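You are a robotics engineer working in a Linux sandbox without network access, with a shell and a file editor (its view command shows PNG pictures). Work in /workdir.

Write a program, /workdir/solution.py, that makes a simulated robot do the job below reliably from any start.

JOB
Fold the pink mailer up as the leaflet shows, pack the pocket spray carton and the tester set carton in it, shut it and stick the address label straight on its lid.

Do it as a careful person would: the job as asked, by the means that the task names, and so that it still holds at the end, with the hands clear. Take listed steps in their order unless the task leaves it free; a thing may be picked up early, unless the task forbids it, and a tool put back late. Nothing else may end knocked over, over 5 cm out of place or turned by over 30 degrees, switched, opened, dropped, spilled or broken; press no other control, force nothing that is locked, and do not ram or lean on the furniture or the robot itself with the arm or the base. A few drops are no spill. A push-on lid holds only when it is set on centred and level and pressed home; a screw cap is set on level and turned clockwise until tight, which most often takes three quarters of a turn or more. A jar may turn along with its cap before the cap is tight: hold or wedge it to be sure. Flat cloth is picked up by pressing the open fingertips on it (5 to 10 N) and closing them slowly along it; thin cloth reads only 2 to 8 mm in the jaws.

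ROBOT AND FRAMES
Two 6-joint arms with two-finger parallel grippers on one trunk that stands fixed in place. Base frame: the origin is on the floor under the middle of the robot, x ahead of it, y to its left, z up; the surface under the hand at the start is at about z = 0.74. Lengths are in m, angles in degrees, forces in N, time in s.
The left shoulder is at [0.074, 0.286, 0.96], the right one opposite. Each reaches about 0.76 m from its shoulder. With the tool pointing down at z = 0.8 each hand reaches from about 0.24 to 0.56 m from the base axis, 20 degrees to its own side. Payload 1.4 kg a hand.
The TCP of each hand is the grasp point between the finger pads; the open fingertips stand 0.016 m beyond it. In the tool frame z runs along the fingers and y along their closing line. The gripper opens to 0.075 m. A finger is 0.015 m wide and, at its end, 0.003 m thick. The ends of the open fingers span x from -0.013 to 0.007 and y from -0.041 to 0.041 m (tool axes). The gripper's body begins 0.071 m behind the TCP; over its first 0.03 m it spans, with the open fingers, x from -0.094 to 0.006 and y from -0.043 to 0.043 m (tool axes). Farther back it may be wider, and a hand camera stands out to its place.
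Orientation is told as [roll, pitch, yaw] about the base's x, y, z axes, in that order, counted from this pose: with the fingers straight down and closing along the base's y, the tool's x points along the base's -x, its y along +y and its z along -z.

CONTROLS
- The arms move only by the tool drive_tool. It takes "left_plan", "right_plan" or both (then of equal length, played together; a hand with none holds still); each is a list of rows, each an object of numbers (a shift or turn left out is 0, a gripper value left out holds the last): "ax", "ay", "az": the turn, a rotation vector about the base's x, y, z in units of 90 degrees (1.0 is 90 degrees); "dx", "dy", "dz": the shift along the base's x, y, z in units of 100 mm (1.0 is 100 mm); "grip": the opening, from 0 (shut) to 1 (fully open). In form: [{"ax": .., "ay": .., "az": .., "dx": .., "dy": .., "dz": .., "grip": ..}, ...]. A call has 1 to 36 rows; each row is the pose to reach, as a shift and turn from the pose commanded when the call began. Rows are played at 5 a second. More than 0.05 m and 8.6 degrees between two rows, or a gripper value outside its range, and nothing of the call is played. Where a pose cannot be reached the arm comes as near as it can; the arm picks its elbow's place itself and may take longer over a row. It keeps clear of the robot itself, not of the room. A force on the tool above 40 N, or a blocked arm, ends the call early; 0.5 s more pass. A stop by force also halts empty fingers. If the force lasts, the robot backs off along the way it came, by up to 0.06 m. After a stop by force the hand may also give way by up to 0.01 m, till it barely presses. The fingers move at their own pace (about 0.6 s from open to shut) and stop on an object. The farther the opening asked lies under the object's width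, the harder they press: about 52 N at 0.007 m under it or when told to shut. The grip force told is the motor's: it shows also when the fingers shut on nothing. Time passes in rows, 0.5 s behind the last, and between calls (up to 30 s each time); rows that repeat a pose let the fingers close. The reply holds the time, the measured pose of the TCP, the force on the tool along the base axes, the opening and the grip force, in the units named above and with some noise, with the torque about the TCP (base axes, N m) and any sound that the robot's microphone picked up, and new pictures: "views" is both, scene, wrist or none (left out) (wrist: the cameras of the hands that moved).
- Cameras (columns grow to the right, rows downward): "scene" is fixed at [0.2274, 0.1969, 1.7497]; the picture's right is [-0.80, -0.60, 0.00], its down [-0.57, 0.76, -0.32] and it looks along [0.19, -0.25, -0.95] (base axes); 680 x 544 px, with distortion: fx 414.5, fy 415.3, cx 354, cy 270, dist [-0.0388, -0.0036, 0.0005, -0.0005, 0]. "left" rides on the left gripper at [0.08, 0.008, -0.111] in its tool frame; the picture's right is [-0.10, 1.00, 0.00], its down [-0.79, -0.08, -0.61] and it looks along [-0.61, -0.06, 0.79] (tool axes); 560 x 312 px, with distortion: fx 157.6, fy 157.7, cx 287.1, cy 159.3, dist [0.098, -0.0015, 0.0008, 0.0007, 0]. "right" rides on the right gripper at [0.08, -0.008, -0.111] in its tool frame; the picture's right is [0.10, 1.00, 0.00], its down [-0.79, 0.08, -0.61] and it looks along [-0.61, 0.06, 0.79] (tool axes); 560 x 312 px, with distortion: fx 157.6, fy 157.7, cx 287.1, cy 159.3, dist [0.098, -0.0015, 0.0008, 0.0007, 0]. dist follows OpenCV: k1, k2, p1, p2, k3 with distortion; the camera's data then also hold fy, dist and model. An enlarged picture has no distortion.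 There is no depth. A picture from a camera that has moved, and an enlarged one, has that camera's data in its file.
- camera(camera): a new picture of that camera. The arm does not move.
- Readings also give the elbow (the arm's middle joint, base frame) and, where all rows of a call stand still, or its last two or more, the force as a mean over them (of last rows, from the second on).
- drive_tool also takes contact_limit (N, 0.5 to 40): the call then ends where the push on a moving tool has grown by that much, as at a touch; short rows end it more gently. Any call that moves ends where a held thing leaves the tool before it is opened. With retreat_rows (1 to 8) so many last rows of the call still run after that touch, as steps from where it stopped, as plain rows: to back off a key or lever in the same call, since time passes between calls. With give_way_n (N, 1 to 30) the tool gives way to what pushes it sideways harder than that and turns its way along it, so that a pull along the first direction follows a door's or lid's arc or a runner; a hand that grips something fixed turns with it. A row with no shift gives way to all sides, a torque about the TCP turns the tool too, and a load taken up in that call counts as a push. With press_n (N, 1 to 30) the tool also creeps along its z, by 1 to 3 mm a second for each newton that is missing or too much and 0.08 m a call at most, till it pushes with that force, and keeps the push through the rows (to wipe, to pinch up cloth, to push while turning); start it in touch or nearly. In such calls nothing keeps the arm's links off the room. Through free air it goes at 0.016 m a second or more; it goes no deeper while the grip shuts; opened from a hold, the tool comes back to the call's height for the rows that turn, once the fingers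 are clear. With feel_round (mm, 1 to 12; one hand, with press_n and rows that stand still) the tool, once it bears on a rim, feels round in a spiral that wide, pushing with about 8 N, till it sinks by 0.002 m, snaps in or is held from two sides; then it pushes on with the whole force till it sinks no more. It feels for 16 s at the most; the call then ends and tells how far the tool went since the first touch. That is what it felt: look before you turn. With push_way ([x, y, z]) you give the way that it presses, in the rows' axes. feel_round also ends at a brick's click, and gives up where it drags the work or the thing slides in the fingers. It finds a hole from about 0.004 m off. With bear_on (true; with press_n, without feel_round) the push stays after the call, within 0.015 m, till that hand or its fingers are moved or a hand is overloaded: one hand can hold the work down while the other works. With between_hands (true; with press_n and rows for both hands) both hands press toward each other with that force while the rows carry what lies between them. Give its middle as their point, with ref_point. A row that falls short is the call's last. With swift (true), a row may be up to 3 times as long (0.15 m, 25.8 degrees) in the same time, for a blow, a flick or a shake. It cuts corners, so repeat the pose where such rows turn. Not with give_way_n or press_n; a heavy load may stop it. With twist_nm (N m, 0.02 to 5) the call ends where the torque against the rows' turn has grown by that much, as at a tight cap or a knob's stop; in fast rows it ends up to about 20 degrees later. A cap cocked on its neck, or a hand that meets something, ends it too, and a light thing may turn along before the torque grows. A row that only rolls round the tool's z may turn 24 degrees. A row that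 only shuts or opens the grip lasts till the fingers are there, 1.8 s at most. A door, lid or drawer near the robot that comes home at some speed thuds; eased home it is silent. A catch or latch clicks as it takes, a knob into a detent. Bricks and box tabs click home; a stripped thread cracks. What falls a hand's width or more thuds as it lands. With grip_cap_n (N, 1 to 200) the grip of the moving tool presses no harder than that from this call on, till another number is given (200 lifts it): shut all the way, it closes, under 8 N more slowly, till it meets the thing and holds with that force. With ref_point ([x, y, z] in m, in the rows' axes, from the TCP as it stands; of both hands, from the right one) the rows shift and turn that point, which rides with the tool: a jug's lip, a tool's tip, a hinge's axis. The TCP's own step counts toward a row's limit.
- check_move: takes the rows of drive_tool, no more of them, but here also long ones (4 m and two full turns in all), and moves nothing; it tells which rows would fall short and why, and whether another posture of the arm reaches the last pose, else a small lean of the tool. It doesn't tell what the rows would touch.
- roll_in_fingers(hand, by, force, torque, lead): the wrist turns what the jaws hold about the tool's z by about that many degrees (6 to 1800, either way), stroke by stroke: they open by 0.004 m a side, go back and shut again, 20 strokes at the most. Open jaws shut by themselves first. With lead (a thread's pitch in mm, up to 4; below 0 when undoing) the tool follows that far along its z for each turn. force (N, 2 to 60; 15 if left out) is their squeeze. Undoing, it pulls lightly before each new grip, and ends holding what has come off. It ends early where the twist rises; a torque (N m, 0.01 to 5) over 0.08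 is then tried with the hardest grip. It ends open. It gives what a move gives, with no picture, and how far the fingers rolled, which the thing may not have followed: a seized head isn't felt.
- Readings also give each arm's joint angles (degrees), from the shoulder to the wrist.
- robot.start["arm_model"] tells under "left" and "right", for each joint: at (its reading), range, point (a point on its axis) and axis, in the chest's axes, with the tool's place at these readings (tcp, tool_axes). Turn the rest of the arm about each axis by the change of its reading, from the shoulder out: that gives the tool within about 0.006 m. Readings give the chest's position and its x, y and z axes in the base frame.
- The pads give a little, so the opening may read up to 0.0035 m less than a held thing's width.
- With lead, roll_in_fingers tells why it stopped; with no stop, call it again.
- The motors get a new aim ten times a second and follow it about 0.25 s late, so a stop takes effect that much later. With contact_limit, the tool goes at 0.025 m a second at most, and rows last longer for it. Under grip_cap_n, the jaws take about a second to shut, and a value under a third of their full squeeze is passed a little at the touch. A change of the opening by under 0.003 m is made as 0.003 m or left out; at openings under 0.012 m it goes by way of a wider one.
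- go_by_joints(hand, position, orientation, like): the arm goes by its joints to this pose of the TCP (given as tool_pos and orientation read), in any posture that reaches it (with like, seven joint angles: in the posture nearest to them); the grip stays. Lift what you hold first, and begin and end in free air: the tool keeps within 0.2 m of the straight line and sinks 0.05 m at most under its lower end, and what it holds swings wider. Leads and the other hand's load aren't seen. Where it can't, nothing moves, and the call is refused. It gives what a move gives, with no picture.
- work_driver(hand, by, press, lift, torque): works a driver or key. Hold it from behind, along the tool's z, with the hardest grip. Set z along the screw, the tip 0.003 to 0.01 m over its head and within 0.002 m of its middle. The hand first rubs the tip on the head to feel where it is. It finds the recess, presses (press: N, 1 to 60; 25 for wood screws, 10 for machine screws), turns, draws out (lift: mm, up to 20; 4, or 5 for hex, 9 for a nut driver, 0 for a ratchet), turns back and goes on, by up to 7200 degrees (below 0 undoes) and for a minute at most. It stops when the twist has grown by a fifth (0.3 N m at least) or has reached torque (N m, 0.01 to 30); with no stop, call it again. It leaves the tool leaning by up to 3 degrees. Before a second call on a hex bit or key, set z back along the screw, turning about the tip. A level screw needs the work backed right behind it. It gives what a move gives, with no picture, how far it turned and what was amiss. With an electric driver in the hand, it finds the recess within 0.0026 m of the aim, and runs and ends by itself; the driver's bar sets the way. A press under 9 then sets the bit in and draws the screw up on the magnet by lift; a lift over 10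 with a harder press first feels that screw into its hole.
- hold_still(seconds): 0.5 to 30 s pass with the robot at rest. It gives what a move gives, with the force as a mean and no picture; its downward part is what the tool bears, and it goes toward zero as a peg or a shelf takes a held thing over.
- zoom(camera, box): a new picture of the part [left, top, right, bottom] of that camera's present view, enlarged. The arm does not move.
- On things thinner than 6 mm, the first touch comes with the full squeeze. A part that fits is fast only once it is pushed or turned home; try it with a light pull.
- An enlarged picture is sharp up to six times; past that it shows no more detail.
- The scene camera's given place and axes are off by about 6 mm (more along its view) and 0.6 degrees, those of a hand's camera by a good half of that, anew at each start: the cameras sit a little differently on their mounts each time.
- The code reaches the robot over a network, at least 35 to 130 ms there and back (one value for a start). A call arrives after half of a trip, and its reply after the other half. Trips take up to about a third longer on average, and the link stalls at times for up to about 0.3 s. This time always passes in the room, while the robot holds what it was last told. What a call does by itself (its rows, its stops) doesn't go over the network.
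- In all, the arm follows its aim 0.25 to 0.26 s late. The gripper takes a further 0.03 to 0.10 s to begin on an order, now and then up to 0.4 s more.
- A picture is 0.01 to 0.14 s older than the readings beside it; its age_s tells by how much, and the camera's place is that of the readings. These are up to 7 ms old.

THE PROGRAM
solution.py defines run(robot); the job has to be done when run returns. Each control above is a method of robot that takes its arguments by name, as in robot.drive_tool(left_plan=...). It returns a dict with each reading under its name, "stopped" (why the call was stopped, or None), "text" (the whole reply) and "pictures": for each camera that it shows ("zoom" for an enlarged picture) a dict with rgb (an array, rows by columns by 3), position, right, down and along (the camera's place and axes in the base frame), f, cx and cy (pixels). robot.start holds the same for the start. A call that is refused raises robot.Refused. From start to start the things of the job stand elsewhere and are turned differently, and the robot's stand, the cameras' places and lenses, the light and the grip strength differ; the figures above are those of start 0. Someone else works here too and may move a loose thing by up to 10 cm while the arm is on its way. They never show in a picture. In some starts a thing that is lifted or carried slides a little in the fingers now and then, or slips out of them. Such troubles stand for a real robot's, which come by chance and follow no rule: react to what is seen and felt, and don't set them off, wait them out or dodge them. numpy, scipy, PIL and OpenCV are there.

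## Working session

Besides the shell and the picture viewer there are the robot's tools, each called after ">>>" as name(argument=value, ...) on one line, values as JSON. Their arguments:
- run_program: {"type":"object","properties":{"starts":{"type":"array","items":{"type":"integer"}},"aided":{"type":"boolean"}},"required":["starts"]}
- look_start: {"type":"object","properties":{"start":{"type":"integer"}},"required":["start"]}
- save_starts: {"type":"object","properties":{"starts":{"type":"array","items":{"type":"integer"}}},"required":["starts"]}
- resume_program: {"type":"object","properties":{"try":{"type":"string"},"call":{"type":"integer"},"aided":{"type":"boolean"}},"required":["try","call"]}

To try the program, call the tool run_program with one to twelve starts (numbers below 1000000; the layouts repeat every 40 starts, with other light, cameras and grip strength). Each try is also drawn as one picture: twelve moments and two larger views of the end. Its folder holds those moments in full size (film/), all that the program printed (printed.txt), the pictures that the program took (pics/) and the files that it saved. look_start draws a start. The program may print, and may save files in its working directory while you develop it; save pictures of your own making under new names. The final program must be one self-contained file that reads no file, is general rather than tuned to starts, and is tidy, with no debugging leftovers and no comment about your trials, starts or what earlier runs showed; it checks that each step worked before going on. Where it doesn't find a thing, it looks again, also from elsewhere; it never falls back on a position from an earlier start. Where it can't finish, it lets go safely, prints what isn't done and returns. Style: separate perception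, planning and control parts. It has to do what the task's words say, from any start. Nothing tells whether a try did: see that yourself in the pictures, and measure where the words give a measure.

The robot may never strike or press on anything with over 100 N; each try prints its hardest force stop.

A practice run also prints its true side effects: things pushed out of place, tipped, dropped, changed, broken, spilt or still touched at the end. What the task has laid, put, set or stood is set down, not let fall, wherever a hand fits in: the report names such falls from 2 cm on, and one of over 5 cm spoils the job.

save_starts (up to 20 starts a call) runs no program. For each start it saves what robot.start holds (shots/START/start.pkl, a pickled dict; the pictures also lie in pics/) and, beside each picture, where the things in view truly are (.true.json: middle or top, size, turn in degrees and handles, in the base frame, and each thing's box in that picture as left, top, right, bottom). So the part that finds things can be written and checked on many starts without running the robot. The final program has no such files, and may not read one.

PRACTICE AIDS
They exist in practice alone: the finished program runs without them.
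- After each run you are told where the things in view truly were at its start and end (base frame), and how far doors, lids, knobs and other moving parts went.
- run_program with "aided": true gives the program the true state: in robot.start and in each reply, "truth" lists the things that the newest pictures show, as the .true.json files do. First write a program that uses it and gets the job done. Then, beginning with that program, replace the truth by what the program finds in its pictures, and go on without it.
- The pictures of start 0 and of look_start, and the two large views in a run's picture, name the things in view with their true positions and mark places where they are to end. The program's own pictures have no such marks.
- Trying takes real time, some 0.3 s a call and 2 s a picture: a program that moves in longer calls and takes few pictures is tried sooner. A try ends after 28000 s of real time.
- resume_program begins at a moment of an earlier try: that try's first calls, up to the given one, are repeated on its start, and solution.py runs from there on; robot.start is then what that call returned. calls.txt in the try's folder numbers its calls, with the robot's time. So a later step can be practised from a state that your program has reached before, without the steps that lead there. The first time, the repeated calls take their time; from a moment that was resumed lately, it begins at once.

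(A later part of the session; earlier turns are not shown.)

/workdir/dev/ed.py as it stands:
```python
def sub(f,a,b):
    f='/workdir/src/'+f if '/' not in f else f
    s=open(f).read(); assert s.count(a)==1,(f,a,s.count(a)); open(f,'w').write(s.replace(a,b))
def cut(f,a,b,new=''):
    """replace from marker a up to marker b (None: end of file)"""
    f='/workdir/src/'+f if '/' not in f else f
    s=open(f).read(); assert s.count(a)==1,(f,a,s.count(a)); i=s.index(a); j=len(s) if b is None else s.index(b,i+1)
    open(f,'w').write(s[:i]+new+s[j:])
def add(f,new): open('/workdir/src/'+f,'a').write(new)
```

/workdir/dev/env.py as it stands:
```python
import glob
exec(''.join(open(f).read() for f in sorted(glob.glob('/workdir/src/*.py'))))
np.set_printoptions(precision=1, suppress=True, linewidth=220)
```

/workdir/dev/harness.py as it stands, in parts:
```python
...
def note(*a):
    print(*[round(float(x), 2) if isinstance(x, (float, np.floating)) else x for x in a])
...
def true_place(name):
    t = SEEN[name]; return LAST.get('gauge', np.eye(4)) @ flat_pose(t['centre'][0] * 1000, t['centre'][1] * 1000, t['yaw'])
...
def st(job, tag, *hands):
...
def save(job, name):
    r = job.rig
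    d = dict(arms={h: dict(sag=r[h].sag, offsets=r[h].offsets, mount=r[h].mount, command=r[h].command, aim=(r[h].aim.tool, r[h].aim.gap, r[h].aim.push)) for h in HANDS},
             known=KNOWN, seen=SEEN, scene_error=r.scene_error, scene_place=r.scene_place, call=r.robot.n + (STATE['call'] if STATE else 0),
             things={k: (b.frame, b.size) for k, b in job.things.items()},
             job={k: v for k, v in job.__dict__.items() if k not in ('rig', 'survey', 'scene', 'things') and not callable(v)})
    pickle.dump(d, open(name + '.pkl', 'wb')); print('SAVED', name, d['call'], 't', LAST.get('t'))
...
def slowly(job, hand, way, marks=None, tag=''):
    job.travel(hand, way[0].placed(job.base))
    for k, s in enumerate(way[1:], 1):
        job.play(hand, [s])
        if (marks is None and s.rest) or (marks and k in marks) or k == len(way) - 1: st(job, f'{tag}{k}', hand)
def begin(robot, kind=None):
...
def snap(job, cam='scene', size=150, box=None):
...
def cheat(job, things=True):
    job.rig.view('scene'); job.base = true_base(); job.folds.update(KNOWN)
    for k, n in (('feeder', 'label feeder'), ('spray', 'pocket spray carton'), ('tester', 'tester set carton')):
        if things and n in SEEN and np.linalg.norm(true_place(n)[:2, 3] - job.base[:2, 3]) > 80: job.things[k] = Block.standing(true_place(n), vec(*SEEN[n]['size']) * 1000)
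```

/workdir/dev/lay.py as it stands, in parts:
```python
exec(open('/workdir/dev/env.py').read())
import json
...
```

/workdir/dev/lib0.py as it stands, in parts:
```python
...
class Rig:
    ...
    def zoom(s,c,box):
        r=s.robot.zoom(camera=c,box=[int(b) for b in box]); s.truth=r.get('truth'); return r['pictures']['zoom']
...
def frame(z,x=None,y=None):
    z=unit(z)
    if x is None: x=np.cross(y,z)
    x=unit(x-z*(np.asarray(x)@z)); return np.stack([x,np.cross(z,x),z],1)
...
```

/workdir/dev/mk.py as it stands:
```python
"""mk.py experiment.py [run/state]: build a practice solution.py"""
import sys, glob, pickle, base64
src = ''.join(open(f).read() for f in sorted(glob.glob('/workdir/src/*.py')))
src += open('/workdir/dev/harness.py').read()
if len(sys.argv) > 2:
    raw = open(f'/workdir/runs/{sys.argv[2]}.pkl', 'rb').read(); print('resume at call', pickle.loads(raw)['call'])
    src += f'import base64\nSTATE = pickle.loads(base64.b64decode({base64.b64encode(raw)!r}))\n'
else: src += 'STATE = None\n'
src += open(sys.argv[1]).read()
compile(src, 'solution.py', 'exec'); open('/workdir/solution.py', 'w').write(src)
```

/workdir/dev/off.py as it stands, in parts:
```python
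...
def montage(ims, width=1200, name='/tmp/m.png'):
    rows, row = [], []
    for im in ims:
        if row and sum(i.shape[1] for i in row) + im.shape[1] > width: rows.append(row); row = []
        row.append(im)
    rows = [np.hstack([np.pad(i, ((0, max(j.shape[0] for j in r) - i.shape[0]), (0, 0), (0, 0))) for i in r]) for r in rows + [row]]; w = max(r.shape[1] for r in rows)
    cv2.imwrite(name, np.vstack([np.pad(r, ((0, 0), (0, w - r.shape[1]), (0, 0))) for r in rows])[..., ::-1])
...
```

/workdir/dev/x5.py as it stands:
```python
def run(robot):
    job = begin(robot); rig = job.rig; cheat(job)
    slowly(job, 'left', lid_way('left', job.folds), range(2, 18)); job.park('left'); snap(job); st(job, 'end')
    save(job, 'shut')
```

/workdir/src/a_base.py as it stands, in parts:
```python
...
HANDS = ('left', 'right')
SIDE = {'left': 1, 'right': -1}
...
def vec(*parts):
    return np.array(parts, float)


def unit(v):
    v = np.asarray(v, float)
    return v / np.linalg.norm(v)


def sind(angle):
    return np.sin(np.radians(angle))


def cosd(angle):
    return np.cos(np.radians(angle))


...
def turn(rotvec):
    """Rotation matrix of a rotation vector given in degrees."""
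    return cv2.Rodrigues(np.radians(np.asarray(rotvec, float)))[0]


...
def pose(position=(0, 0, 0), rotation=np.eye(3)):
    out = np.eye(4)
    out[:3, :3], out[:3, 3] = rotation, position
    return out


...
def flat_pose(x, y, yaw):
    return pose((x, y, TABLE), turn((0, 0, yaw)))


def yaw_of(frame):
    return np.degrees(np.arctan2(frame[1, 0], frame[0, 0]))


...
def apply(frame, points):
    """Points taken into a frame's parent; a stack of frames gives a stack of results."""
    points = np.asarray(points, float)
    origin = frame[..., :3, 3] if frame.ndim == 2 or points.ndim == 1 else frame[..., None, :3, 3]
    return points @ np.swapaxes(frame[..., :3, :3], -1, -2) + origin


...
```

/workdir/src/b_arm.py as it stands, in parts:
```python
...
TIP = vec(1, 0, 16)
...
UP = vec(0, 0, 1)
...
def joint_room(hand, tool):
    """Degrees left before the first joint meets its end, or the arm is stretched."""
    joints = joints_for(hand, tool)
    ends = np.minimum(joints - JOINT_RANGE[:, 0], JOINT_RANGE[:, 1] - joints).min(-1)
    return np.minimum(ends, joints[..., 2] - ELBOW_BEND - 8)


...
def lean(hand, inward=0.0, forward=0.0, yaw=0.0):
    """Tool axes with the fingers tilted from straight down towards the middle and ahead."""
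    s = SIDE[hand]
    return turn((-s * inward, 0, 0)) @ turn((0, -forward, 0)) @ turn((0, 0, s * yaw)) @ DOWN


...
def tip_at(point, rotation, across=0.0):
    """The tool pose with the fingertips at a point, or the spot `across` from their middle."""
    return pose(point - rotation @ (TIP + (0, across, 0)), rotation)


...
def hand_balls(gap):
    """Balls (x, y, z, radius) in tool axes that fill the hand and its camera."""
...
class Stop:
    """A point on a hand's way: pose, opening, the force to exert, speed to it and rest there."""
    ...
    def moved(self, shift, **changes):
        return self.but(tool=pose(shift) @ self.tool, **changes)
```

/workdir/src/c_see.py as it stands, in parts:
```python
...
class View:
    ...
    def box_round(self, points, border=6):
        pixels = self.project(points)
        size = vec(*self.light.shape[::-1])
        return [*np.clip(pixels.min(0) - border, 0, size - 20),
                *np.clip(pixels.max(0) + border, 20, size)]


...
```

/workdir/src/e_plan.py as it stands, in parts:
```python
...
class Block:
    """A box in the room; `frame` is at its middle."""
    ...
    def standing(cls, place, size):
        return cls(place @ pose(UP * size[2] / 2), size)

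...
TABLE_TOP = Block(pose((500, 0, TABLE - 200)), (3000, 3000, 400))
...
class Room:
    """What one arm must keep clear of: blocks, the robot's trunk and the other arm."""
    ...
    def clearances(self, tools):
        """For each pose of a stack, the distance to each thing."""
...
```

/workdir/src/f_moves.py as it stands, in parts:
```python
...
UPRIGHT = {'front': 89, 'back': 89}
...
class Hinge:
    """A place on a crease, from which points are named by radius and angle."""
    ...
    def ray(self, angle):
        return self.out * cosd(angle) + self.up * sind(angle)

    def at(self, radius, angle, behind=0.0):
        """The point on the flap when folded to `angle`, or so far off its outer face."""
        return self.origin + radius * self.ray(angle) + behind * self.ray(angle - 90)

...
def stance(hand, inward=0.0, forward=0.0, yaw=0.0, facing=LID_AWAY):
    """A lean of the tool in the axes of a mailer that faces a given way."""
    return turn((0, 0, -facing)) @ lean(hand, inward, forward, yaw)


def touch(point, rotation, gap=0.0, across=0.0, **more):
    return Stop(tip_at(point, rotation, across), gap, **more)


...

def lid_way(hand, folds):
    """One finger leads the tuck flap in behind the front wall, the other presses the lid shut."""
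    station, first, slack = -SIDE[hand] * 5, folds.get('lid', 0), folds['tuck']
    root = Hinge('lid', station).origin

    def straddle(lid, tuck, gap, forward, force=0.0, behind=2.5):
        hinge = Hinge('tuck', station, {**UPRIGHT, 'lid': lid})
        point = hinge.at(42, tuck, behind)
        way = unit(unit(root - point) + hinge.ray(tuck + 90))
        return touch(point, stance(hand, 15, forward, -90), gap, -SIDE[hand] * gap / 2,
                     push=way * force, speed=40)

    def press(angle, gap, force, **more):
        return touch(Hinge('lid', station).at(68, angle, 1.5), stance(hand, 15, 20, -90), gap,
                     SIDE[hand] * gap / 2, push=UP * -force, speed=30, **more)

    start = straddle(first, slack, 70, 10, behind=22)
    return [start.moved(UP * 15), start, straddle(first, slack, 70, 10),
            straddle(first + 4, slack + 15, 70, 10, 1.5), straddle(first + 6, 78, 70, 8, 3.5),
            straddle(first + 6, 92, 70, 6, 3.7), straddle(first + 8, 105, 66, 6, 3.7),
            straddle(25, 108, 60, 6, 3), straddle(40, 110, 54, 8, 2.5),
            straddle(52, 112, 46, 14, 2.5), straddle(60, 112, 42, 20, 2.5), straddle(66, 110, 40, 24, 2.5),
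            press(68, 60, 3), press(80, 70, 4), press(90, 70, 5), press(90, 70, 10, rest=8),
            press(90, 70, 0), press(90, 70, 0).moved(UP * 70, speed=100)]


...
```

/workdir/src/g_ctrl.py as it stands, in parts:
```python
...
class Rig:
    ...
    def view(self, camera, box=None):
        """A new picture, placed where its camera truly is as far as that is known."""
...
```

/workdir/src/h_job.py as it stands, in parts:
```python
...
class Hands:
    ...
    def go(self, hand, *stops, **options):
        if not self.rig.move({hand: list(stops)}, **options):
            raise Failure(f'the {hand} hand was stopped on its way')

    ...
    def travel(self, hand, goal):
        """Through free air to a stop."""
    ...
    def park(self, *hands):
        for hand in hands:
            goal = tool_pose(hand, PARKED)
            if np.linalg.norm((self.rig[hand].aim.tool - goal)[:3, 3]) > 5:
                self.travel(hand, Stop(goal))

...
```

>>> resume_program(try="054_start11", call=362, aided=true)

```text
start 11: the program ran to its end; ended at 809 s after 42 calls; force stops 0; side effects: none; picture: runs/055_start11/film.png
truly, at the start (base frame, m): pink mailer middle [0.407, -0.054, 0.741], turned 8.0 degrees; pocket spray carton middle [0.256, 0.326, 0.749], turned 38.0 degrees; pink mailer inside top [0.406, -0.05, 0.742], turned 8.0 degrees; tester set carton middle [0.409, 0.368, 0.748], turned -105.0 degrees; address label middle [0.333, -0.275, 0.815], turned -90.0 degrees; pink mailer left front ear middle [0.313, -0.148, 0.741], turned to -0.0 degrees (shut 90.0, open 0.0); pink mailer left outer wall middle [0.292, -0.071, 0.741], turned to -0.0 degrees (shut 90.0, open 0.0); pink mailer left wall top middle [0.26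, -0.076, 0.741], turned to -0.0 degrees (shut 90.0, open 0.0); label feeder middle [0.376, -0.275, 0.777], turned -90.0 degrees; pink mailer left inner wall middle [0.229, -0.08, 0.741], turned to -0.0 degrees (shut 90.0, open 0.0); pink mailer front wall middle [0.419, -0.133, 0.741], turned to -0.0 degrees (shut 90.0, open 0.0); pink mailer left back ear middle [0.29, 0.009, 0.741], turned to 0.0 degrees (shut 90.0, open 0.0); pink mailer left lid wing middle [0.286, 0.09, 0.741], turned to 0.0 degrees (shut 90.0, open 0.0); pink mailer tuck flap middle [0.373, 0.179, 0.741], turned to -0.0 degrees (shut 90.0, open 0.0); pink mailer lid middle [0.384, 0.104, 0.741], turned to -0.0 degrees (shut 90.0, open 0.0); pink mailer back wall middle [0.395, 0.026, 0.741], turned to -0.0 degrees (shut 90.0, open 0.0)
truly, at the end (base frame, m): pink mailer middle [0.348, 0.044, 0.741], turned -82.0 degrees; pocket spray carton middle [0.349, 0.046, 0.751], turned -83.0 degrees; tester set carton middle [0.348, 0.045, 0.769], turned 96.0 degrees; address label middle [0.333, -0.275, 0.815], turned -90.0 degrees; label feeder middle [0.376, -0.275, 0.777], turned -90.0 degrees; pink mailer left lid wing middle [0.355, 0.119, 0.844], turned to 102.2 degrees (shut 90.0, open 0.0); pink mailer left wall top middle [0.336, 0.128, 0.8], turned to 83.4 degrees (shut 90.0, open 0.0); pink mailer left outer wall middle [0.336, 0.131, 0.771], turned to 89.6 degrees (shut 90.0, open 0.0); pink mailer left front ear middle [0.308, 0.124, 0.769], turned to 89.4 degrees (shut 90.0, open 0.0); pink mailer left inner wall middle [0.337, 0.125, 0.772], turned to 95.8 degrees (shut 90.0, open 0.0)
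truly, parts that move: pink mailer left front ear turns from 90 (shut) to 0 (open) degrees: -0 at the start, -0 to 89.4 on the way, 89.4 at the end; pink mailer left outer wall turns from 90 (shut) to 0 (open) degrees: -0 at the start, -0 to 89.6 on the way, 89.6 at the end; pink mailer left wall top turns from 90 (shut) to 0 (open) degrees: -0 at the start, -0 to 83.7 on the way, 83.4 at the end; pink mailer left inner wall turns from 90 (shut) to 0 (open) degrees: -0 at the start, -0 to 95.8 on the way, 95.8 at the end; pink mailer front wall turns from 90 (shut) to 0 (open) degrees: -0 at the start, -0 to 89.6 on the way, 89.6 at the end; pink mailer left back ear turns from 90 (shut) to 0 (open) degrees: 0 at the start, 0 to 0 on the way, 0 at the end; pink mailer left lid wing turns from 90 (shut) to 0 (open) degrees: 0 at the start, 0 to 172 on the way, 102.2 at the end; pink mailer tuck flap turns from 90 (shut) to 0 (open) degrees: -0 at the start, -2.2 to 114.9 on the way, 67.4 at the end
2: l[-8 60 195] lag[1 -2 2] F[0 -1 0] g71 box[0 0 0]y0 
3: l[-8 42 181] lag[2 0 5] F[0 -1 0] g71 box[0 0 0]y0 L=10 T=51
4: l[-10 32 166] lag[4 2 3] F[1 1 -3] g71 box[0 0 0]y0 L=14 T=73
5: l[-10 31 155] lag[4 3 2] F[1 2 -3] g71 box[0 0 0]y0 T=87
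6: l[-9 31 145] lag[4 -1 1] F[1 2 -3] g68 box[0 0 0]y0 T=107
7: l[-8 17 130] lag[3 -8 -3] F[0 1 -3] g60 box[0 1 0]y-1 L=19 T=115
8: l[-6 13 114] lag[0 -20 -9] F[1 1 -2] g52 box[1 6 0]y-2 L=16
9: l[-4 10 107] lag[-3 -28 -19] F[1 0 -3] g49 box[2 0 0]y3 
10: l[-3 7 102] lag[-4 -30 -26] F[1 1 -4] g48 box[3 2 0]y5 L=23
11: l[-3 6 99] lag[-4 -32 -32] F[2 2 -6] g48 box[4 3 1]y6 L=28
12: l[-6 -33 80] lag[3 -5 -3] F[1 0 -3] g60 box[5 -41 0]y7 L=22 T=73
13: l[-5 -35 72] lag[3 -12 -10] F[2 0 -6] g70 box[5 -41 0]y7 T=87
14: l[-5 -34 71] lag[3 -14 -21] F[3 3 -14] g70 box[5 -41 0]y7 L=25
15: l[-6 -32 71] lag[4 -17 -21] F[3 3 -18] g70 box[5 -41 0]y7 L=27
16: l[-6 -34 69] lag[4 -14 -19] F[4 4 -9] g70 box[5 -41 0]y7 
17: l[-7 -49 116] lag[5 0 4] F[1 0 2] g70 box[5 -55 0]y6 L=13 T=67
end: box[2 -55 0]y9 
SAVED shut 404 t 808.5
```

```bash
cd /workdir && python3 - <<'E'
exec(open('dev/ed.py').read())
cut('f_moves.py','def lid_way','\n\n# ====','''def lid_way(hand, folds):
    """One finger leads the tuck flap in behind the front wall, the other presses the lid shut."""
    station, first, slack = -SIDE[hand] * 5, folds.get('lid', 0), folds['tuck']
    top = Hinge('lid', station)

    def straddle(lid, tuck, radius, forward, force=0.0, gap=None, behind=2.5):
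        hinge = Hinge('tuck', station, {**UPRIGHT, 'lid': lid})
        point = hinge.at(radius, tuck, behind)
        gap = gap or ((point - top.origin) @ top.ray(lid + 90) + 1) / cosd(lid - forward)
        way = unit(unit(top.origin - point) + hinge.ray(tuck + 90) / 2)
        return touch(point, stance(hand, 15, forward, -90), gap, -SIDE[hand] * gap / 2,
                     push=way * force, speed=40)

    def press(angle, gap, forward, force, **more):
        return touch(top.at(72, angle, 1.5), stance(hand, 15, forward, -90), gap,
                     SIDE[hand] * gap / 2, push=UP * -force, speed=30, **more)

    start = straddle(first, slack, 44, 10, 0, 70, 22)
    return [start.moved(UP * 15), start, straddle(first, slack, 44, 10, 0, 70),
            straddle(first + 4, slack + 15, 42, 10, 1.5, 70), straddle(first + 6, 78, 42, 8, 3.5, 70),
            straddle(first + 8, 92, 40, 6, 3.7, 60), straddle(first + 12, 104, 36, 6, 3.7),
            *(straddle(lid, 110, 36, lid * 0.7 - 5, 3.7) for lid in (28, 40, 50, 58, 64)),
            press(70, 50, 34, 2), press(76, 66, 22, 3), press(90, 70, 15, 5), press(90, 70, 15, 10, rest=8),
            press(90, 70, 15, 0), press(90, 70, 15, 0).moved(UP * 70, speed=100)]
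''')
E
python3 dev/mk.py dev/x5.py 054_start11/flaps
```

```text
resume at call 362
```

>>> resume_program(try="054_start11", call=362, aided=true)

```text
start 11: the program ran to its end; ended at 808 s after 42 calls; force stops 0; side effects: none; picture: runs/056_start11/film.png
truly, at the start (base frame, m): pink mailer middle [0.407, -0.054, 0.741], turned 8.0 degrees; pocket spray carton middle [0.256, 0.326, 0.749], turned 38.0 degrees; pink mailer inside top [0.406, -0.05, 0.742], turned 8.0 degrees; tester set carton middle [0.409, 0.368, 0.748], turned -105.0 degrees; address label middle [0.333, -0.275, 0.815], turned -90.0 degrees; pink mailer left front ear middle [0.313, -0.148, 0.741], turned to -0.0 degrees (shut 90.0, open 0.0); pink mailer left outer wall middle [0.292, -0.071, 0.741], turned to -0.0 degrees (shut 90.0, open 0.0); pink mailer left wall top middle [0.26, -0.076, 0.741], turned to -0.0 degrees (shut 90.0, open 0.0); label feeder middle [0.376, -0.275, 0.777], turned -90.0 degrees; pink mailer left inner wall middle [0.229, -0.08, 0.741], turned to -0.0 degrees (shut 90.0, open 0.0); pink mailer front wall middle [0.419, -0.133, 0.741], turned to -0.0 degrees (shut 90.0, open 0.0); pink mailer left back ear middle [0.29, 0.009, 0.741], turned to 0.0 degrees (shut 90.0, open 0.0); pink mailer left lid wing middle [0.286, 0.09, 0.741], turned to 0.0 degrees (shut 90.0, open 0.0); pink mailer tuck flap middle [0.373, 0.179, 0.741], turned to -0.0 degrees (shut 90.0, open 0.0); pink mailer lid middle [0.384, 0.104, 0.741], turned to -0.0 degrees (shut 90.0, open 0.0); pink mailer back wall middle [0.395, 0.026, 0.741], turned to -0.0 degrees (shut 90.0, open 0.0)
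truly, at the end (base frame, m): pink mailer middle [0.41, 0.043, 0.741], turned -87.0 degrees; tester set carton middle [0.406, 0.043, 0.769], turned 92.0 degrees; address label middle [0.333, -0.275, 0.815], turned -90.0 degrees; label feeder middle [0.376, -0.275, 0.777], turned -90.0 degrees; pink mailer left wall top middle [0.406, 0.128, 0.8], turned to 83.6 degrees (shut 90.0, open 0.0); pink mailer left lid wing middle [0.404, 0.116, 0.812], turned to 102.4 degrees (shut 90.0, open 0.0); pink mailer left outer wall middle [0.406, 0.13, 0.771], turned to 89.6 degrees (shut 90.0, open 0.0); pink mailer left inner wall middle [0.407, 0.124, 0.772], turned to 95.7 degrees (shut 90.0, open 0.0)
truly, parts that move: pink mailer left front ear turns from 90 (shut) to 0 (open) degrees: -0 at the start, -0 to -0 on the way, -0 at the end; pink mailer left outer wall turns from 90 (shut) to 0 (open) degrees: -0 at the start, -0 to 89.6 on the way, 89.6 at the end; pink mailer left wall top turns from 90 (shut) to 0 (open) degrees: -0 at the start, -0 to 83.6 on the way, 83.6 at the end; pink mailer left inner wall turns from 90 (shut) to 0 (open) degrees: -0 at the start, -0 to 95.7 on the way, 95.7 at the end; pink mailer front wall turns from 90 (shut) to 0 (open) degrees: -0 at the start, -0 to 91.3 on the way, 90.9 at the end; pink mailer left back ear turns from 90 (shut) to 0 (open) degrees: 0 at the start, 0 to 0 on the way, 0 at the end; pink mailer left lid wing turns from 90 (shut) to 0 (open) degrees: 0 at the start, 0 to 102.6 on the way, 102.4 at the end; pink mailer tuck flap turns from 90 (shut) to 0 (open) degrees: -0 at the start, -0 to 114.8 on the way, 53.7 at the end
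2: l[-7 58 196] lag[0 -2 2] F[0 0 1] g70 box[0 0 0]y0 
3: l[-9 44 182] lag[3 -1 4] F[1 0 0] g70 box[0 0 0]y0 T=50
4: l[-9 35 169] lag[3 -2 0] F[0 1 -3] g70 box[0 0 0]y0 T=70
5: l[-10 30 157] lag[4 -3 -2] F[1 2 -3] g60 box[0 0 0]y0 T=88
6: l[-9 21 144] lag[4 -6 0] F[1 1 -2] g37 box[0 0 0]y0 T=112
7: l[-11 7 135] lag[5 -9 -7] F[2 3 -4] g37 box[0 0 0]y0 L=24 T=115
8: l[-10 2 125] lag[3 -16 -11] F[1 1 -2] g38 box[1 7 0]y0 L=28
9: l[-9 -3 117] lag[1 -19 -16] F[1 2 -2] g38 box[3 11 0]y1 L=36
10: l[-8 -8 110] lag[0 -18 -20] F[2 3 -3] g38 box[3 12 0]y2 L=42
11: l[-8 -10 103] lag[-1 -18 -22] F[2 3 -3] g38 box[3 13 0]y2 L=47
12: l[-8 -37 74] lag[7 2 -1] F[2 3 -4] g50 box[2 10 0]y3 L=70 T=75
13: l[-8 -51 66] lag[6 3 2] F[2 3 -4] g66 box[2 8 0]y4 L=77 T=67
14: l[-9 -54 56] lag[7 1 -3] F[2 3 -8] g70 box[2 8 0]y4 F=91 L=86 T=55
15: l[-9 -54 57] lag[6 0 -3] F[2 2 -13] g70 box[2 8 0]y4 T=46
16: l[-9 -54 56] lag[6 0 -3] F[2 2 -3] g70 box[2 8 0]y4 T=53
17: l[-8 -53 117] lag[5 0 7] F[1 0 3] g70 box[2 7 0]y4 L=54
end: box[2 7 0]y4 
SAVED shut 404 t 807.0
```

```bash
cd /workdir && python3 - <<'E'
exec(open('dev/ed.py').read())
cut('f_moves.py','def lid_way','\n\n# ====','''def lid_way(hand, folds):
    """One finger leads the tuck flap in behind the front wall, the other presses the lid shut."""
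    station, first, slack = -SIDE[hand] * 5, folds.get('lid', 0), folds['tuck']
    top = Hinge('lid', station)

    def straddle(lid, tuck, radius, forward, inward=0.0, onward=0.0, gap=None, behind=2.5):
        point = Hinge('tuck', station, {**UPRIGHT, 'lid': lid}).at(radius, tuck, behind)
        gap = gap or ((point - top.origin) @ top.ray(lid + 90) - 1) / cosd(lid - forward)
        spoke = unit(top.origin - point)
        return touch(point, stance(hand, 15, forward, -90), gap, -SIDE[hand] * gap / 2, speed=40,
                     push=spoke * inward + np.cross(spoke, (1, 0, 0)) * onward)

    def press(angle, gap, forward, force, **more):
        return touch(top.at(72, angle, 1.5), stance(hand, 15, forward, -90), gap,
                     SIDE[hand] * gap / 2, push=UP * -force, speed=30, **more)

    start = straddle(first, slack, 44, 10, gap=70, behind=22)
    return [start.moved(UP * 15), start, straddle(first, slack, 44, 10, gap=70),
            straddle(first + 4, slack + 15, 42, 10, 1.5, 0.3, 70), straddle(first + 6, 78, 42, 8, 3.5, 0.4, 70),
            straddle(first + 8, 92, 40, 6, 3.7, 0.3, 60), straddle(first + 12, 104, 36, 6, 3.7, 0.6),
            straddle(28, 110, 35, 6, 3.2, 1.6), straddle(40, 112, 35, 8, 2, 2),
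            *(straddle(lid, 112, 35, lid - 37, 1, 2) for lid in (50, 58, 65)),
            press(70, 56, 26, 2), press(76, 66, 20, 3), press(90, 70, 15, 5), press(90, 70, 15, 10, rest=8),
            press(90, 70, 15, 0), press(90, 70, 15, 0).moved(UP * 70, speed=100)]
''')
exec(open('/workdir/dev/env.py').read())
for s in lid_way('left',{'tuck':42}): print(apply(s.tool,TIP),round(s.gap),s.push)
E
cat > dev/x5.py <<'E'
def run(robot):
    job = begin(robot); rig = job.rig; cheat(job)
    job.go('left', Stop(), grip_cap_n=10)
    slowly(job, 'left', lid_way('left', job.folds), range(5, 18)); job.park('left'); snap(job); st(job, 'end')
    save(job, 'shut')
E
python3 dev/mk.py dev/x5.py 054_start11/flaps
```

```text
[ -6.6  76.3 227.4] 70 [ 0.  0. -0.]
[ -6.6  76.3 212.4] 70 [ 0.  0. -0.]
[ -6.6  61.5 199.6] 70 [ 0.  0. -0.]
[ -6.6  46.4 187.8] 70 [ 0.   0.2 -1.5]
[ -6.3  36.9 170.8] 70 [ 0.   1.1 -3.3]
[ -5.8  30.1 157.4] 60 [ 0.   1.5 -3.4]
[ -5.5  16.9 145.9] 35 [ 0.   1.4 -3.5]
[ -5.5  -1.1 125.9] 35 [ 0.   1.3 -3.3]
[ -5.7 -10.7 109.8] 38 [ 0.   0.7 -2.7]
[ -6.2 -16.9  96.7] 41 [ 0.   0.2 -2.2]
[ -6.9 -21.5  86.6] 41 [ 0.   0.5 -2.2]
[ -7.5 -24.3  77.4] 41 [-0.   0.8 -2.1]
[ -1.8 -39.5  74.5] 56 [-0. -0. -2.]
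[ -2.1 -47.8  68.4] 66 [-0. -0. -3.]
[ -2.7 -53.5  53.2] 70 [-0. -0. -5.]
[ -2.7 -53.5  53.2] 70 [ -0.  -0. -10.]
[ -2.7 -53.5  53.2] 70 [0. 0. 0.]
[ -2.7 -53.5 123.2] 70 [0. 0. 0.]
resume at call 362
```

>>> resume_program(try="054_start11", call=362, aided=true)

```text
start 11: the program ran to its end; ended at 809 s after 40 calls; force stops 0; side effects: none; picture: runs/057_start11/film.png
truly, at the start (base frame, m): pink mailer middle [0.407, -0.054, 0.741], turned 8.0 degrees; pocket spray carton middle [0.256, 0.326, 0.749], turned 38.0 degrees; pink mailer inside top [0.406, -0.05, 0.742], turned 8.0 degrees; tester set carton middle [0.409, 0.368, 0.748], turned -105.0 degrees; address label middle [0.333, -0.275, 0.815], turned -90.0 degrees; pink mailer left front ear middle [0.313, -0.148, 0.741], turned to -0.0 degrees (shut 90.0, open 0.0); pink mailer left outer wall middle [0.292, -0.071, 0.741], turned to -0.0 degrees (shut 90.0, open 0.0); pink mailer left wall top middle [0.26, -0.076, 0.741], turned to -0.0 degrees (shut 90.0, open 0.0); label feeder middle [0.376, -0.275, 0.777], turned -90.0 degrees; pink mailer left inner wall middle [0.229, -0.08, 0.741], turned to -0.0 degrees (shut 90.0, open 0.0); pink mailer front wall middle [0.419, -0.133, 0.741], turned to -0.0 degrees (shut 90.0, open 0.0); pink mailer left back ear middle [0.29, 0.009, 0.741], turned to 0.0 degrees (shut 90.0, open 0.0); pink mailer left lid wing middle [0.286, 0.09, 0.741], turned to 0.0 degrees (shut 90.0, open 0.0); pink mailer tuck flap middle [0.373, 0.179, 0.741], turned to -0.0 degrees (shut 90.0, open 0.0); pink mailer lid middle [0.384, 0.104, 0.741], turned to -0.0 degrees (shut 90.0, open 0.0); pink mailer back wall middle [0.395, 0.026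, 0.741], turned to -0.0 degrees (shut 90.0, open 0.0)
truly, at the end (base frame, m): pink mailer middle [0.396, 0.045, 0.741], turned -89.0 degrees; tester set carton middle [0.392, 0.044, 0.769], turned 91.0 degrees; address label middle [0.333, -0.275, 0.815], turned -90.0 degrees; label feeder middle [0.376, -0.275, 0.777], turned -90.0 degrees; pink mailer left wall top middle [0.394, 0.129, 0.8], turned to 83.5 degrees (shut 90.0, open 0.0); pink mailer left front ear middle [0.365, 0.128, 0.769], turned to 89.4 degrees (shut 90.0, open 0.0); pink mailer left outer wall middle [0.394, 0.132, 0.771], turned to 89.6 degrees (shut 90.0, open 0.0); pink mailer left inner wall middle [0.394, 0.126, 0.772], turned to 95.7 degrees (shut 90.0, open 0.0); pink mailer left lid wing middle [0.395, 0.117, 0.777], turned to 102.4 degrees (shut 90.0, open 0.0)
truly, parts that move: pink mailer left front ear turns from 90 (shut) to 0 (open) degrees: -0 at the start, -0 to 89.4 on the way, 89.4 at the end; pink mailer left outer wall turns from 90 (shut) to 0 (open) degrees: -0 at the start, -0 to 89.6 on the way, 89.6 at the end; pink mailer left wall top turns from 90 (shut) to 0 (open) degrees: -0 at the start, -0 to 83.6 on the way, 83.5 at the end; pink mailer left inner wall turns from 90 (shut) to 0 (open) degrees: -0 at the start, -0 to 95.7 on the way, 95.7 at the end; pink mailer front wall turns from 90 (shut) to 0 (open) degrees: -0 at the start, -0 to 89.6 on the way, 89.2 at the end; pink mailer left back ear turns from 90 (shut) to 0 (open) degrees: 0 at the start, 0 to 0 on the way, 0 at the end; pink mailer left lid wing turns from 90 (shut) to 0 (open) degrees: 0 at the start, 0 to 102.6 on the way, 102.4 at the end; pink mailer tuck flap turns from 90 (shut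) to 0 (open) degrees: -0 at the start, -0 to 114.8 on the way, 88.4 at the end
5: l[-9 32 159] lag[4 -5 -3] F[1 1 -4] g60 box[0 0 0]y0 T=87
6: l[-8 18 142] lag[2 -4 2] F[1 1 -2] g46 box[0 0 0]y0 T=109
7: l[-8 1 124] lag[3 -2 2] F[1 1 -3] g35 box[0 2 0]y0 L=27 T=115
8: l[-8 -6 115] lag[2 -5 -5] F[0 0 -4] g39 box[0 2 0]y0 L=34
9: l[-8 -18 96] lag[2 1 1] F[1 1 -2] g40 box[0 3 0]y0 L=52
10: l[-8 -23 84] lag[2 1 3] F[0 1 -1] g40 box[0 3 0]y0 L=62 T=108
11: l[-8 -25 75] lag[1 0 2] F[0 1 -1] g40 box[0 4 0]y0 L=69
12: l[-6 -36 74] lag[5 -4 0] F[1 0 -1] g56 box[1 -3 0]y1 L=66 T=104
13: l[-8 -46 70] lag[6 -2 -2] F[2 2 -5] g66 box[0 -7 0]y2 L=70
14: l[-9 -54 51] lag[6 0 3] F[1 0 -4] g69 box[0 -7 0]y2 L=91 T=88
15: l[-8 -53 51] lag[6 -1 2] F[1 0 -9] g70 box[0 -7 0]y2 
16: l[-7 -54 50] lag[5 1 3] F[1 1 0] g69 box[0 -7 0]y2 
17: l[-6 -52 116] lag[3 -1 7] F[0 -1 3] g69 box[0 -7 0]y2 
end: box[0 -7 0]y2 
SAVED shut 402 t 808.3
```

```bash
cd /workdir && sed -i 's/top.at(72, angle, 1.5)/top.at(64, angle, 1.5)/' src/f_moves.py && cat > dev/x6.py <<'E'
def run(robot):
    job = begin(robot); rig = job.rig; cheat(job)
    lab = true_place('address label'); note(lab[:3,3], yaw_of(lab), job.base[:3,3]); print(SEEN['address label'])
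    c = lab[:3,3] + UP*75
    snap(job, size=110)
    v = rig.view('scene', job.scene.box_round(c + np.array([(a,b,0) for a in (-70,110) for b in (-80,80)])))
    v = rig.view('scene', job.scene.box_round(np.array([(a,b,z) for a in (640,700) for b in (-180,100) for z in (740,860)])))
    for fw, inw, d in ((45, 0, 50), (30, -35, 50)):
        r = lean('right', inw, fw)
        job.travel('right', Stop(tip_at(c + vec(-20,0,0) - r[:,2]*d, r), 75))
        rig.view('right', (180, 30, 400, 200))
    job.park('right')
E
python3 dev/mk.py dev/x6.py 057_start11/shut
```

```text
resume at call 402
```

>>> resume_program(try="057_start11", call=402, aided=true)

```text
start 11: the program crashed; ended at 813 s after 11 calls; force stops 0; side effects: none; picture: runs/058_start11/film.png
truly, at the start (base frame, m): pink mailer middle [0.407, -0.054, 0.741], turned 8.0 degrees; pocket spray carton middle [0.256, 0.326, 0.749], turned 38.0 degrees; pink mailer inside top [0.406, -0.05, 0.742], turned 8.0 degrees; tester set carton middle [0.409, 0.368, 0.748], turned -105.0 degrees; address label middle [0.333, -0.275, 0.815], turned -90.0 degrees; pink mailer left front ear middle [0.313, -0.148, 0.741], turned to -0.0 degrees (shut 90.0, open 0.0); pink mailer left outer wall middle [0.292, -0.071, 0.741], turned to -0.0 degrees (shut 90.0, open 0.0); pink mailer left wall top middle [0.26, -0.076, 0.741], turned to -0.0 degrees (shut 90.0, open 0.0); label feeder middle [0.376, -0.275, 0.777], turned -90.0 degrees; pink mailer left inner wall middle [0.229, -0.08, 0.741], turned to -0.0 degrees (shut 90.0, open 0.0); pink mailer front wall middle [0.419, -0.133, 0.741], turned to -0.0 degrees (shut 90.0, open 0.0); pink mailer left back ear middle [0.29, 0.009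, 0.741], turned to 0.0 degrees (shut 90.0, open 0.0); pink mailer left lid wing middle [0.286, 0.09, 0.741], turned to 0.0 degrees (shut 90.0, open 0.0); pink mailer tuck flap middle [0.373, 0.179, 0.741], turned to -0.0 degrees (shut 90.0, open 0.0); pink mailer lid middle [0.384, 0.104, 0.741], turned to -0.0 degrees (shut 90.0, open 0.0); pink mailer back wall middle [0.395, 0.026, 0.741], turned to -0.0 degrees (shut 90.0, open 0.0)
truly, at the end (base frame, m): pink mailer middle [0.396, 0.045, 0.741], turned -89.0 degrees; tester set carton middle [0.392, 0.044, 0.769], turned 91.0 degrees; address label middle [0.333, -0.275, 0.815], turned -90.0 degrees; label feeder middle [0.376, -0.275, 0.777], turned -90.0 degrees; pink mailer right wall top middle [0.397, -0.04, 0.8], turned to 90.7 degrees (shut 90.0, open 0.0); pink mailer right outer wall middle [0.397, -0.043, 0.771], turned to 89.5 degrees (shut 90.0, open 0.0); pink mailer right inner wall middle [0.397, -0.036, 0.771], turned to 88.6 degrees (shut 90.0, open 0.0); pink mailer front wall middle [0.344, 0.044, 0.77], turned to 89.2 degrees (shut 90.0, open 0.0); pink mailer tuck flap middle [0.347, 0.044, 0.769], turned to 88.2 degrees (shut 90.0, open 0.0); pink mailer lid middle [0.396, 0.045, 0.798], turned to 91.3 degrees (shut 90.0, open 0.0); pink mailer left wall top middle [0.394, 0.129, 0.8], turned to 83.5 degrees (shut 90.0, open 0.0); pink mailer back wall middle [0.446, 0.046, 0.771], turned to 91.2 degrees (shut 90.0, open 0.0); pink mailer left outer wall middle [0.394, 0.132, 0.771], turned to 89.6 degrees (shut 90.0, open 0.0); pink mailer left inner wall middle [0.394, 0.126, 0.772], turned to 95.7 degrees (shut 90.0, open 0.0); pink mailer left lid wing middle [0.395, 0.117, 0.777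], turned to 102.4 degrees (shut 90.0, open 0.0)
truly, parts that move: pink mailer left front ear turns from 90 (shut) to 0 (open) degrees: -0 at the start, -0 to 89.4 on the way, 89.4 at the end; pink mailer left outer wall turns from 90 (shut) to 0 (open) degrees: -0 at the start, -0 to 89.6 on the way, 89.6 at the end; pink mailer left wall top turns from 90 (shut) to 0 (open) degrees: -0 at the start, -0 to 83.6 on the way, 83.5 at the end; pink mailer left inner wall turns from 90 (shut) to 0 (open) degrees: -0 at the start, -0 to 95.7 on the way, 95.7 at the end; pink mailer front wall turns from 90 (shut) to 0 (open) degrees: -0 at the start, -0 to 89.6 on the way, 89.2 at the end; pink mailer left back ear turns from 90 (shut) to 0 (open) degrees: 0 at the start, 0 to 0 on the way, 0 at the end; pink mailer left lid wing turns from 90 (shut) to 0 (open) degrees: 0 at the start, 0 to 102.6 on the way, 102.4 at the end; pink mailer tuck flap turns from 90 (shut) to 0 (open) degrees: -0 at the start, -0 to 114.8 on the way, 88.2 at the end
[ 323.  -284.5  740. ] -91.29 [393.2  34.  740. ]
{'name': 'address label', 'centre': [0.333, -0.275, 0.815], 'size': [0.06, 0.08, 0.0], 'yaw': -90.0, 'tilt': 0, 'foot_top_z': [0.815, 0.816]}
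  check: (row 9: the arm would meet the robot's body; short by 0.015 m and 4.0 degrees; a
  check: (row 10: the arm would meet the robot's body; short by 0.025 m and 6.0 degrees; 
  check: (row 8: the arm would meet the robot's body; short by 0.006 m and 1.0 degrees; a
  check: (row 15: the arm would meet the robot's body; short by 0.017 m and 3.0 degrees; 
  check: (row 9: the arm would meet the robot's body; short by 0.012 m and 3.0 degrees; a
!! ["right hand short: row 9 (row 9: the arm would meet the robot's body; short by 0.022 m and 5.0 degrees)"]
Traceback (most recent call last):
  File "solution.py", line 1401, in run
    job.travel('right', Stop(tip_at(c + vec(-20,0,0) - r[:,2]*d, r), 75))
    ~~~~~~~~~~^^^^^^^^^^^^^^^^^^^^^^^^^^^^^^^^^^^^^^^^^^^^^^^^^^^^^^^^^^^
  File "solution.py", line 1206, in travel
    self.go(hand, *next((way for way in options if self.rig.can_follow(hand, way)), options[0]))
    ~~~~~~~^^^^^^^^^^^^^^^^^^^^^^^^^^^^^^^^^^^^^^^^^^^^^^^^^^^^^^^^^^^^^^^^^^^^^^^^^^^^^^^^^^^^^
  File "solution.py", line 1186, in go
    raise Failure(f'the {hand} hand was stopped on its way')
<run_path>.Failure: the right hand was stopped on its way
```

```bash
cd /workdir && python3 - <<'E'
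exec(open('dev/off.py').read())
fs=sorted(glob.glob('runs/058_start11/pics/*zoom.png')); print(fs)
ims=[cv2.imread(f)[...,::-1] for f in fs]
montage([cv2.resize(i,(i.shape[1]*400//i.shape[0],400)) for i in ims[-3:]],1400)
E
```

```text
['runs/058_start11/pics/466_zoom.png', 'runs/058_start11/pics/467_zoom.png', 'runs/058_start11/pics/468_zoom.png']
```

View /tmp/m.png

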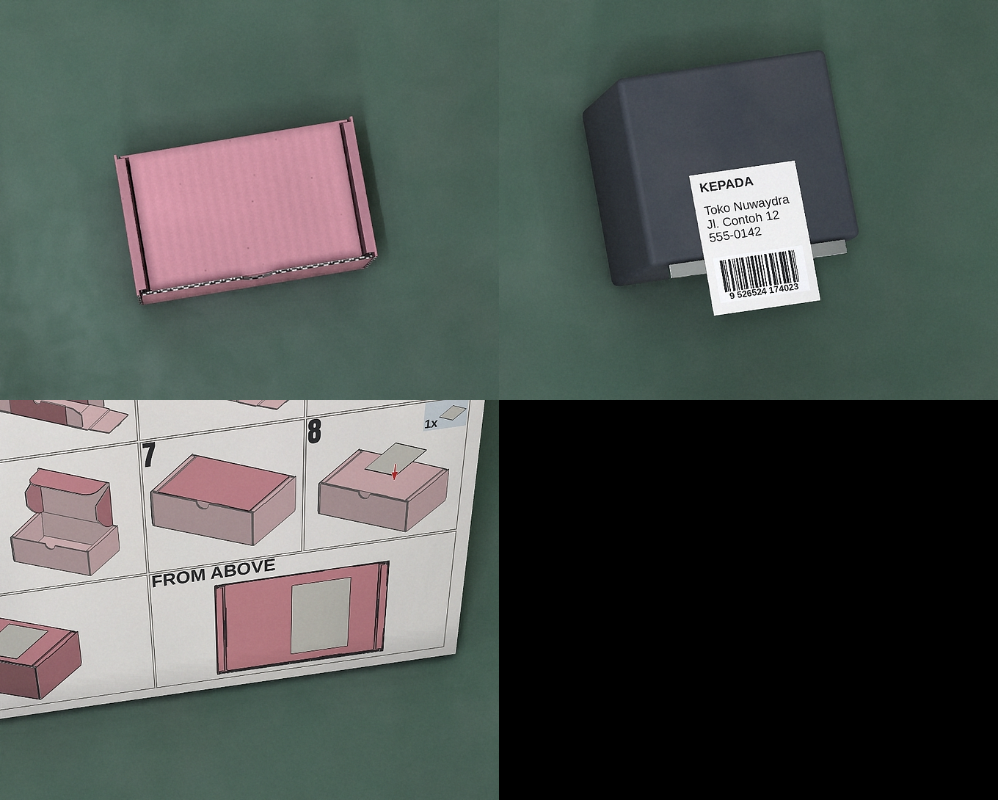

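```bash
cd /workdir && cat > dev/x6.py <<'E'
def run(robot):
    job = begin(robot); rig = job.rig; cheat(job)
    lab = true_place('address label'); c = lab[:3,3] + UP*75
    for r, p in ((lean('right', 40, 0, -90), vec(-55, -55, -10)), (lean('right', 0, 12), vec(-45, 0, 25))):
        job.travel('right', Stop(tip_at(c + p, r), 75))
        v = rig.view('right')
        rig.view('right', v.box_round(c + np.array([(a, b, z) for a in (-45, 30) for b in (-50, 50) for z in (-25, 5)])))
    job.park('right')
E
python3 dev/mk.py dev/x6.py 057_start11/shut
python3 - <<'E'
exec(open('/workdir/dev/env.py').read())
def tools(hand,frame,beta,alpha,flip):
    R=frame[:3,:3]@turn((-beta,0,0))
    z=R@vec(sind(alpha),cosd(alpha),0); n=R[:,2]
    x=np.cross(n,z)*flip
    return tip_at(apply(frame,(0,-28,0)),np.stack([x,np.cross(z,x),z],1))
for (x,y,yaw) in ((323,-284,-91),(235,-260,-90),(490,-350,-56),(440,-385,-121)):
  fr=flat_pose(x,y,yaw)@pose(UP*75); fb=Block.standing(flat_pose(x,y,yaw)@pose((0,43,0)),(120,118,75))
  for hand in HANDS:
    room=Room(hand,hand_balls(24),[TABLE_TOP])
    print(x,y,yaw,hand)
    for beta in (0,20,35,50,65):
        o=''
        for flip in (1,-1):
            for alpha in (-90,-60,-30,0,30,60,90):
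                T=tools(hand,fr,beta,alpha,flip)[None]
                e=min(joint_room(hand,T)[0],room.clearances(T).min()-11)
                o+=f'{e:3.0f}' if e>0 else '  .'
            o+=' |'
        if any(c.isdigit() for c in o): print('  ',beta,o)
E
```

```text
resume at call 402
323 -284 -91 left
   0   .  .  .  .  .  .  8 |  .  .  .  .  .  . 18 |
   20   .  .  .  .  .  .  9 |  .  .  .  .  .  .  . |
   35   .  .  .  . 10  9  . |  .  .  .  .  .  .  . |
   50   .  .  .  . 33 36  . |  .  .  .  .  .  .  . |
   65   .  .  .  . 25 35  . |  .  .  .  .  .  .  . |
323 -284 -91 right
   35   .  9  3  .  .  .  . |  .  .  .  .  7  9  . |
   50   .  7 15  .  .  .  . |  .  .  0  1 24  7  . |
   65   .  8 25 12  .  .  . |  .  . 14 15 32  8  . |
235 -260 -90 left
235 -260 -90 right
490 -350 -56 left
490 -350 -56 right
   20   .  . 17 27  3  .  . |  .  .  .  .  .  .  . |
   35   .  . 23 40 25  .  . |  .  .  .  .  7  3  . |
   50   .  . 19 53 33 21  . |  .  .  .  .  2  6  . |
   65   .  . 10 56 43 28  . |  .  .  .  .  .  0  . |
440 -385 -121 left
   0   .  .  .  . 13 13  . |  .  .  . 10 16  .  . |
   20   .  .  .  . 19 19  . |  .  .  . 14 19  .  . |
   35   .  .  .  .  .  2  . |  .  .  .  .  .  .  . |
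440 -385 -121 right
   20   . 13  .  .  .  .  . |  .  .  .  8 17  .  . |
   35   .  9 16 10  .  .  . |  . 17  9 22 29  .  . |
   50   .  7 24 13  .  .  . |  . 24 20 33 40  .  . |
   65   .  8 30 13  .  .  . |  . 23 34 47 45  .  . |
```

>>> resume_program(try="057_start11", call=402, aided=true)

```text
start 11: the program crashed; ended at 815 s after 8 calls; force stops 0; side effects: none; picture: runs/059_start11/film.png
truly, at the start (base frame, m): pink mailer middle [0.407, -0.054, 0.741], turned 8.0 degrees; pocket spray carton middle [0.256, 0.326, 0.749], turned 38.0 degrees; pink mailer inside top [0.406, -0.05, 0.742], turned 8.0 degrees; tester set carton middle [0.409, 0.368, 0.748], turned -105.0 degrees; address label middle [0.333, -0.275, 0.815], turned -90.0 degrees; pink mailer left front ear middle [0.313, -0.148, 0.741], turned to -0.0 degrees (shut 90.0, open 0.0); pink mailer left outer wall middle [0.292, -0.071, 0.741], turned to -0.0 degrees (shut 90.0, open 0.0); pink mailer left wall top middle [0.26, -0.076, 0.741], turned to -0.0 degrees (shut 90.0, open 0.0); label feeder middle [0.376, -0.275, 0.777], turned -90.0 degrees; pink mailer left inner wall middle [0.229, -0.08, 0.741], turned to -0.0 degrees (shut 90.0, open 0.0); pink mailer front wall middle [0.419, -0.133, 0.741], turned to -0.0 degrees (shut 90.0, open 0.0); pink mailer left back ear middle [0.29, 0.009, 0.741], turned to 0.0 degrees (shut 90.0, open 0.0); pink mailer left lid wing middle [0.286, 0.09, 0.741], turned to 0.0 degrees (shut 90.0, open 0.0); pink mailer tuck flap middle [0.373, 0.179, 0.741], turned to -0.0 degrees (shut 90.0, open 0.0); pink mailer lid middle [0.384, 0.104, 0.741], turned to -0.0 degrees (shut 90.0, open 0.0); pink mailer back wall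 middle [0.395, 0.026, 0.741], turned to -0.0 degrees (shut 90.0, open 0.0)
truly, at the end (base frame, m): pink mailer middle [0.396, 0.045, 0.741], turned -89.0 degrees; address label middle [0.333, -0.275, 0.815], turned -90.0 degrees; label feeder middle [0.376, -0.275, 0.777], turned -90.0 degrees; pink mailer right wall top middle [0.397, -0.04, 0.8], turned to 90.7 degrees (shut 90.0, open 0.0); pink mailer right outer wall middle [0.397, -0.043, 0.771], turned to 89.5 degrees (shut 90.0, open 0.0); pink mailer right inner wall middle [0.397, -0.036, 0.771], turned to 88.6 degrees (shut 90.0, open 0.0); pink mailer left wall top middle [0.394, 0.129, 0.8], turned to 83.5 degrees (shut 90.0, open 0.0); pink mailer front wall middle [0.344, 0.044, 0.77], turned to 89.2 degrees (shut 90.0, open 0.0); pink mailer left outer wall middle [0.394, 0.132, 0.771], turned to 89.6 degrees (shut 90.0, open 0.0); pink mailer left inner wall middle [0.394, 0.126, 0.772], turned to 95.7 degrees (shut 90.0, open 0.0); pink mailer lid middle [0.396, 0.045, 0.798], turned to 91.3 degrees (shut 90.0, open 0.0); pink mailer left lid wing middle [0.395, 0.117, 0.777], turned to 102.4 degrees (shut 90.0, open 0.0)
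truly, parts that move: pink mailer left front ear turns from 90 (shut) to 0 (open) degrees: -0 at the start, -0 to -0 on the way, -0 at the end; pink mailer left outer wall turns from 90 (shut) to 0 (open) degrees: -0 at the start, -0 to 89.6 on the way, 89.6 at the end; pink mailer left wall top turns from 90 (shut) to 0 (open) degrees: -0 at the start, -0 to 83.5 on the way, 83.5 at the end; pink mailer left inner wall turns from 90 (shut) to 0 (open) degrees: -0 at the start, -0 to 95.7 on the way, 95.7 at the end; pink mailer front wall turns from 90 (shut) to 0 (open) degrees: -0 at the start, -0 to 89.2 on the way, 89.2 at the end; pink mailer left back ear turns from 90 (shut) to 0 (open) degrees: 0 at the start, 0 to 0 on the way, 0 at the end; pink mailer left lid wing turns from 90 (shut) to 0 (open) degrees: 0 at the start, 0 to 102.4 on the way, 102.4 at the end; pink mailer tuck flap turns from 90 (shut) to 0 (open) degrees: -0 at the start, -0 to -0 on the way, -0 at the end
  check: (row 19: joint 6 at its end (1 is at the shoulder); short by 0.005 m and 2.0 deg
  check: (row 20: joint 6 at its end (1 is at the shoulder); short by 0.005 m and 6.0 deg
  check: (row 20: joint 6 at its end (1 is at the shoulder); short by 0.005 m and 2.0 deg
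  check: (row 21: joint 6 at its end (1 is at the shoulder); short by 0.005 m and 6.0 deg
  check: (row 22: joint 6 at its end (1 is at the shoulder); short by 0.004 m and 2.0 deg
!! ['right hand short: row 20 (row 20: joint 6 at its end (1 is at the shoulder); short by 0.005 m and 2.0 degrees)']
Traceback (most recent call last):
  File "solution.py", line 1396, in run
    job.travel('right', Stop(tip_at(c + p, r), 75))
    ~~~~~~~~~~^^^^^^^^^^^^^^^^^^^^^^^^^^^^^^^^^^^^^
  File "solution.py", line 1206, in travel
    self.go(hand, *next((way for way in options if self.rig.can_follow(hand, way)), options[0]))
    ~~~~~~~^^^^^^^^^^^^^^^^^^^^^^^^^^^^^^^^^^^^^^^^^^^^^^^^^^^^^^^^^^^^^^^^^^^^^^^^^^^^^^^^^^^^^
  File "solution.py", line 1186, in go
    raise Failure(f'the {hand} hand was stopped on its way')
<run_path>.Failure: the right hand was stopped on its way
```

```bash
cd /workdir && ls runs | tr '\n' ' ' | head -c 2500; echo; ls runs/057_start11 | head -20; ls runs/0{1,2}*_start5 | head -30
```

```text
002_start8 003_start8 004_start8 005_start8 006_start8 007_start8 008_start7 009_start7 010_start7 011_start7 012_start7 013_start7 014_start7 015_start7 016_start7 017_start7 018_start7 019_start8 020_start8 021_start48 021_start7 021_start8 022_start7 023_start7 024_start7 025_start7 026_start7 027_start7 028_start7 029_start11 029_start3 030_start11 031_start11 032_start11 033_start11 034_start11 035_start11 036_start11 037_start11 038_start11 039_start11 040_start11 041_start11 042_start11 043_start11 044_start11 045_start11 046_start11 047_start11 048_start11 049_start11 050_start11 051_start11 052_start11 053_start11 054_start11 055_start11 056_start11 057_start11 058_start11 059_start11 
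calls.txt
film
film.png
pics
printed.txt
shut.pkl
snaps.png
solution.pyls: cannot access 'runs/01*_start5': No such file or directory
ls: cannot access 'runs/02*_start5': No such file or directory
```

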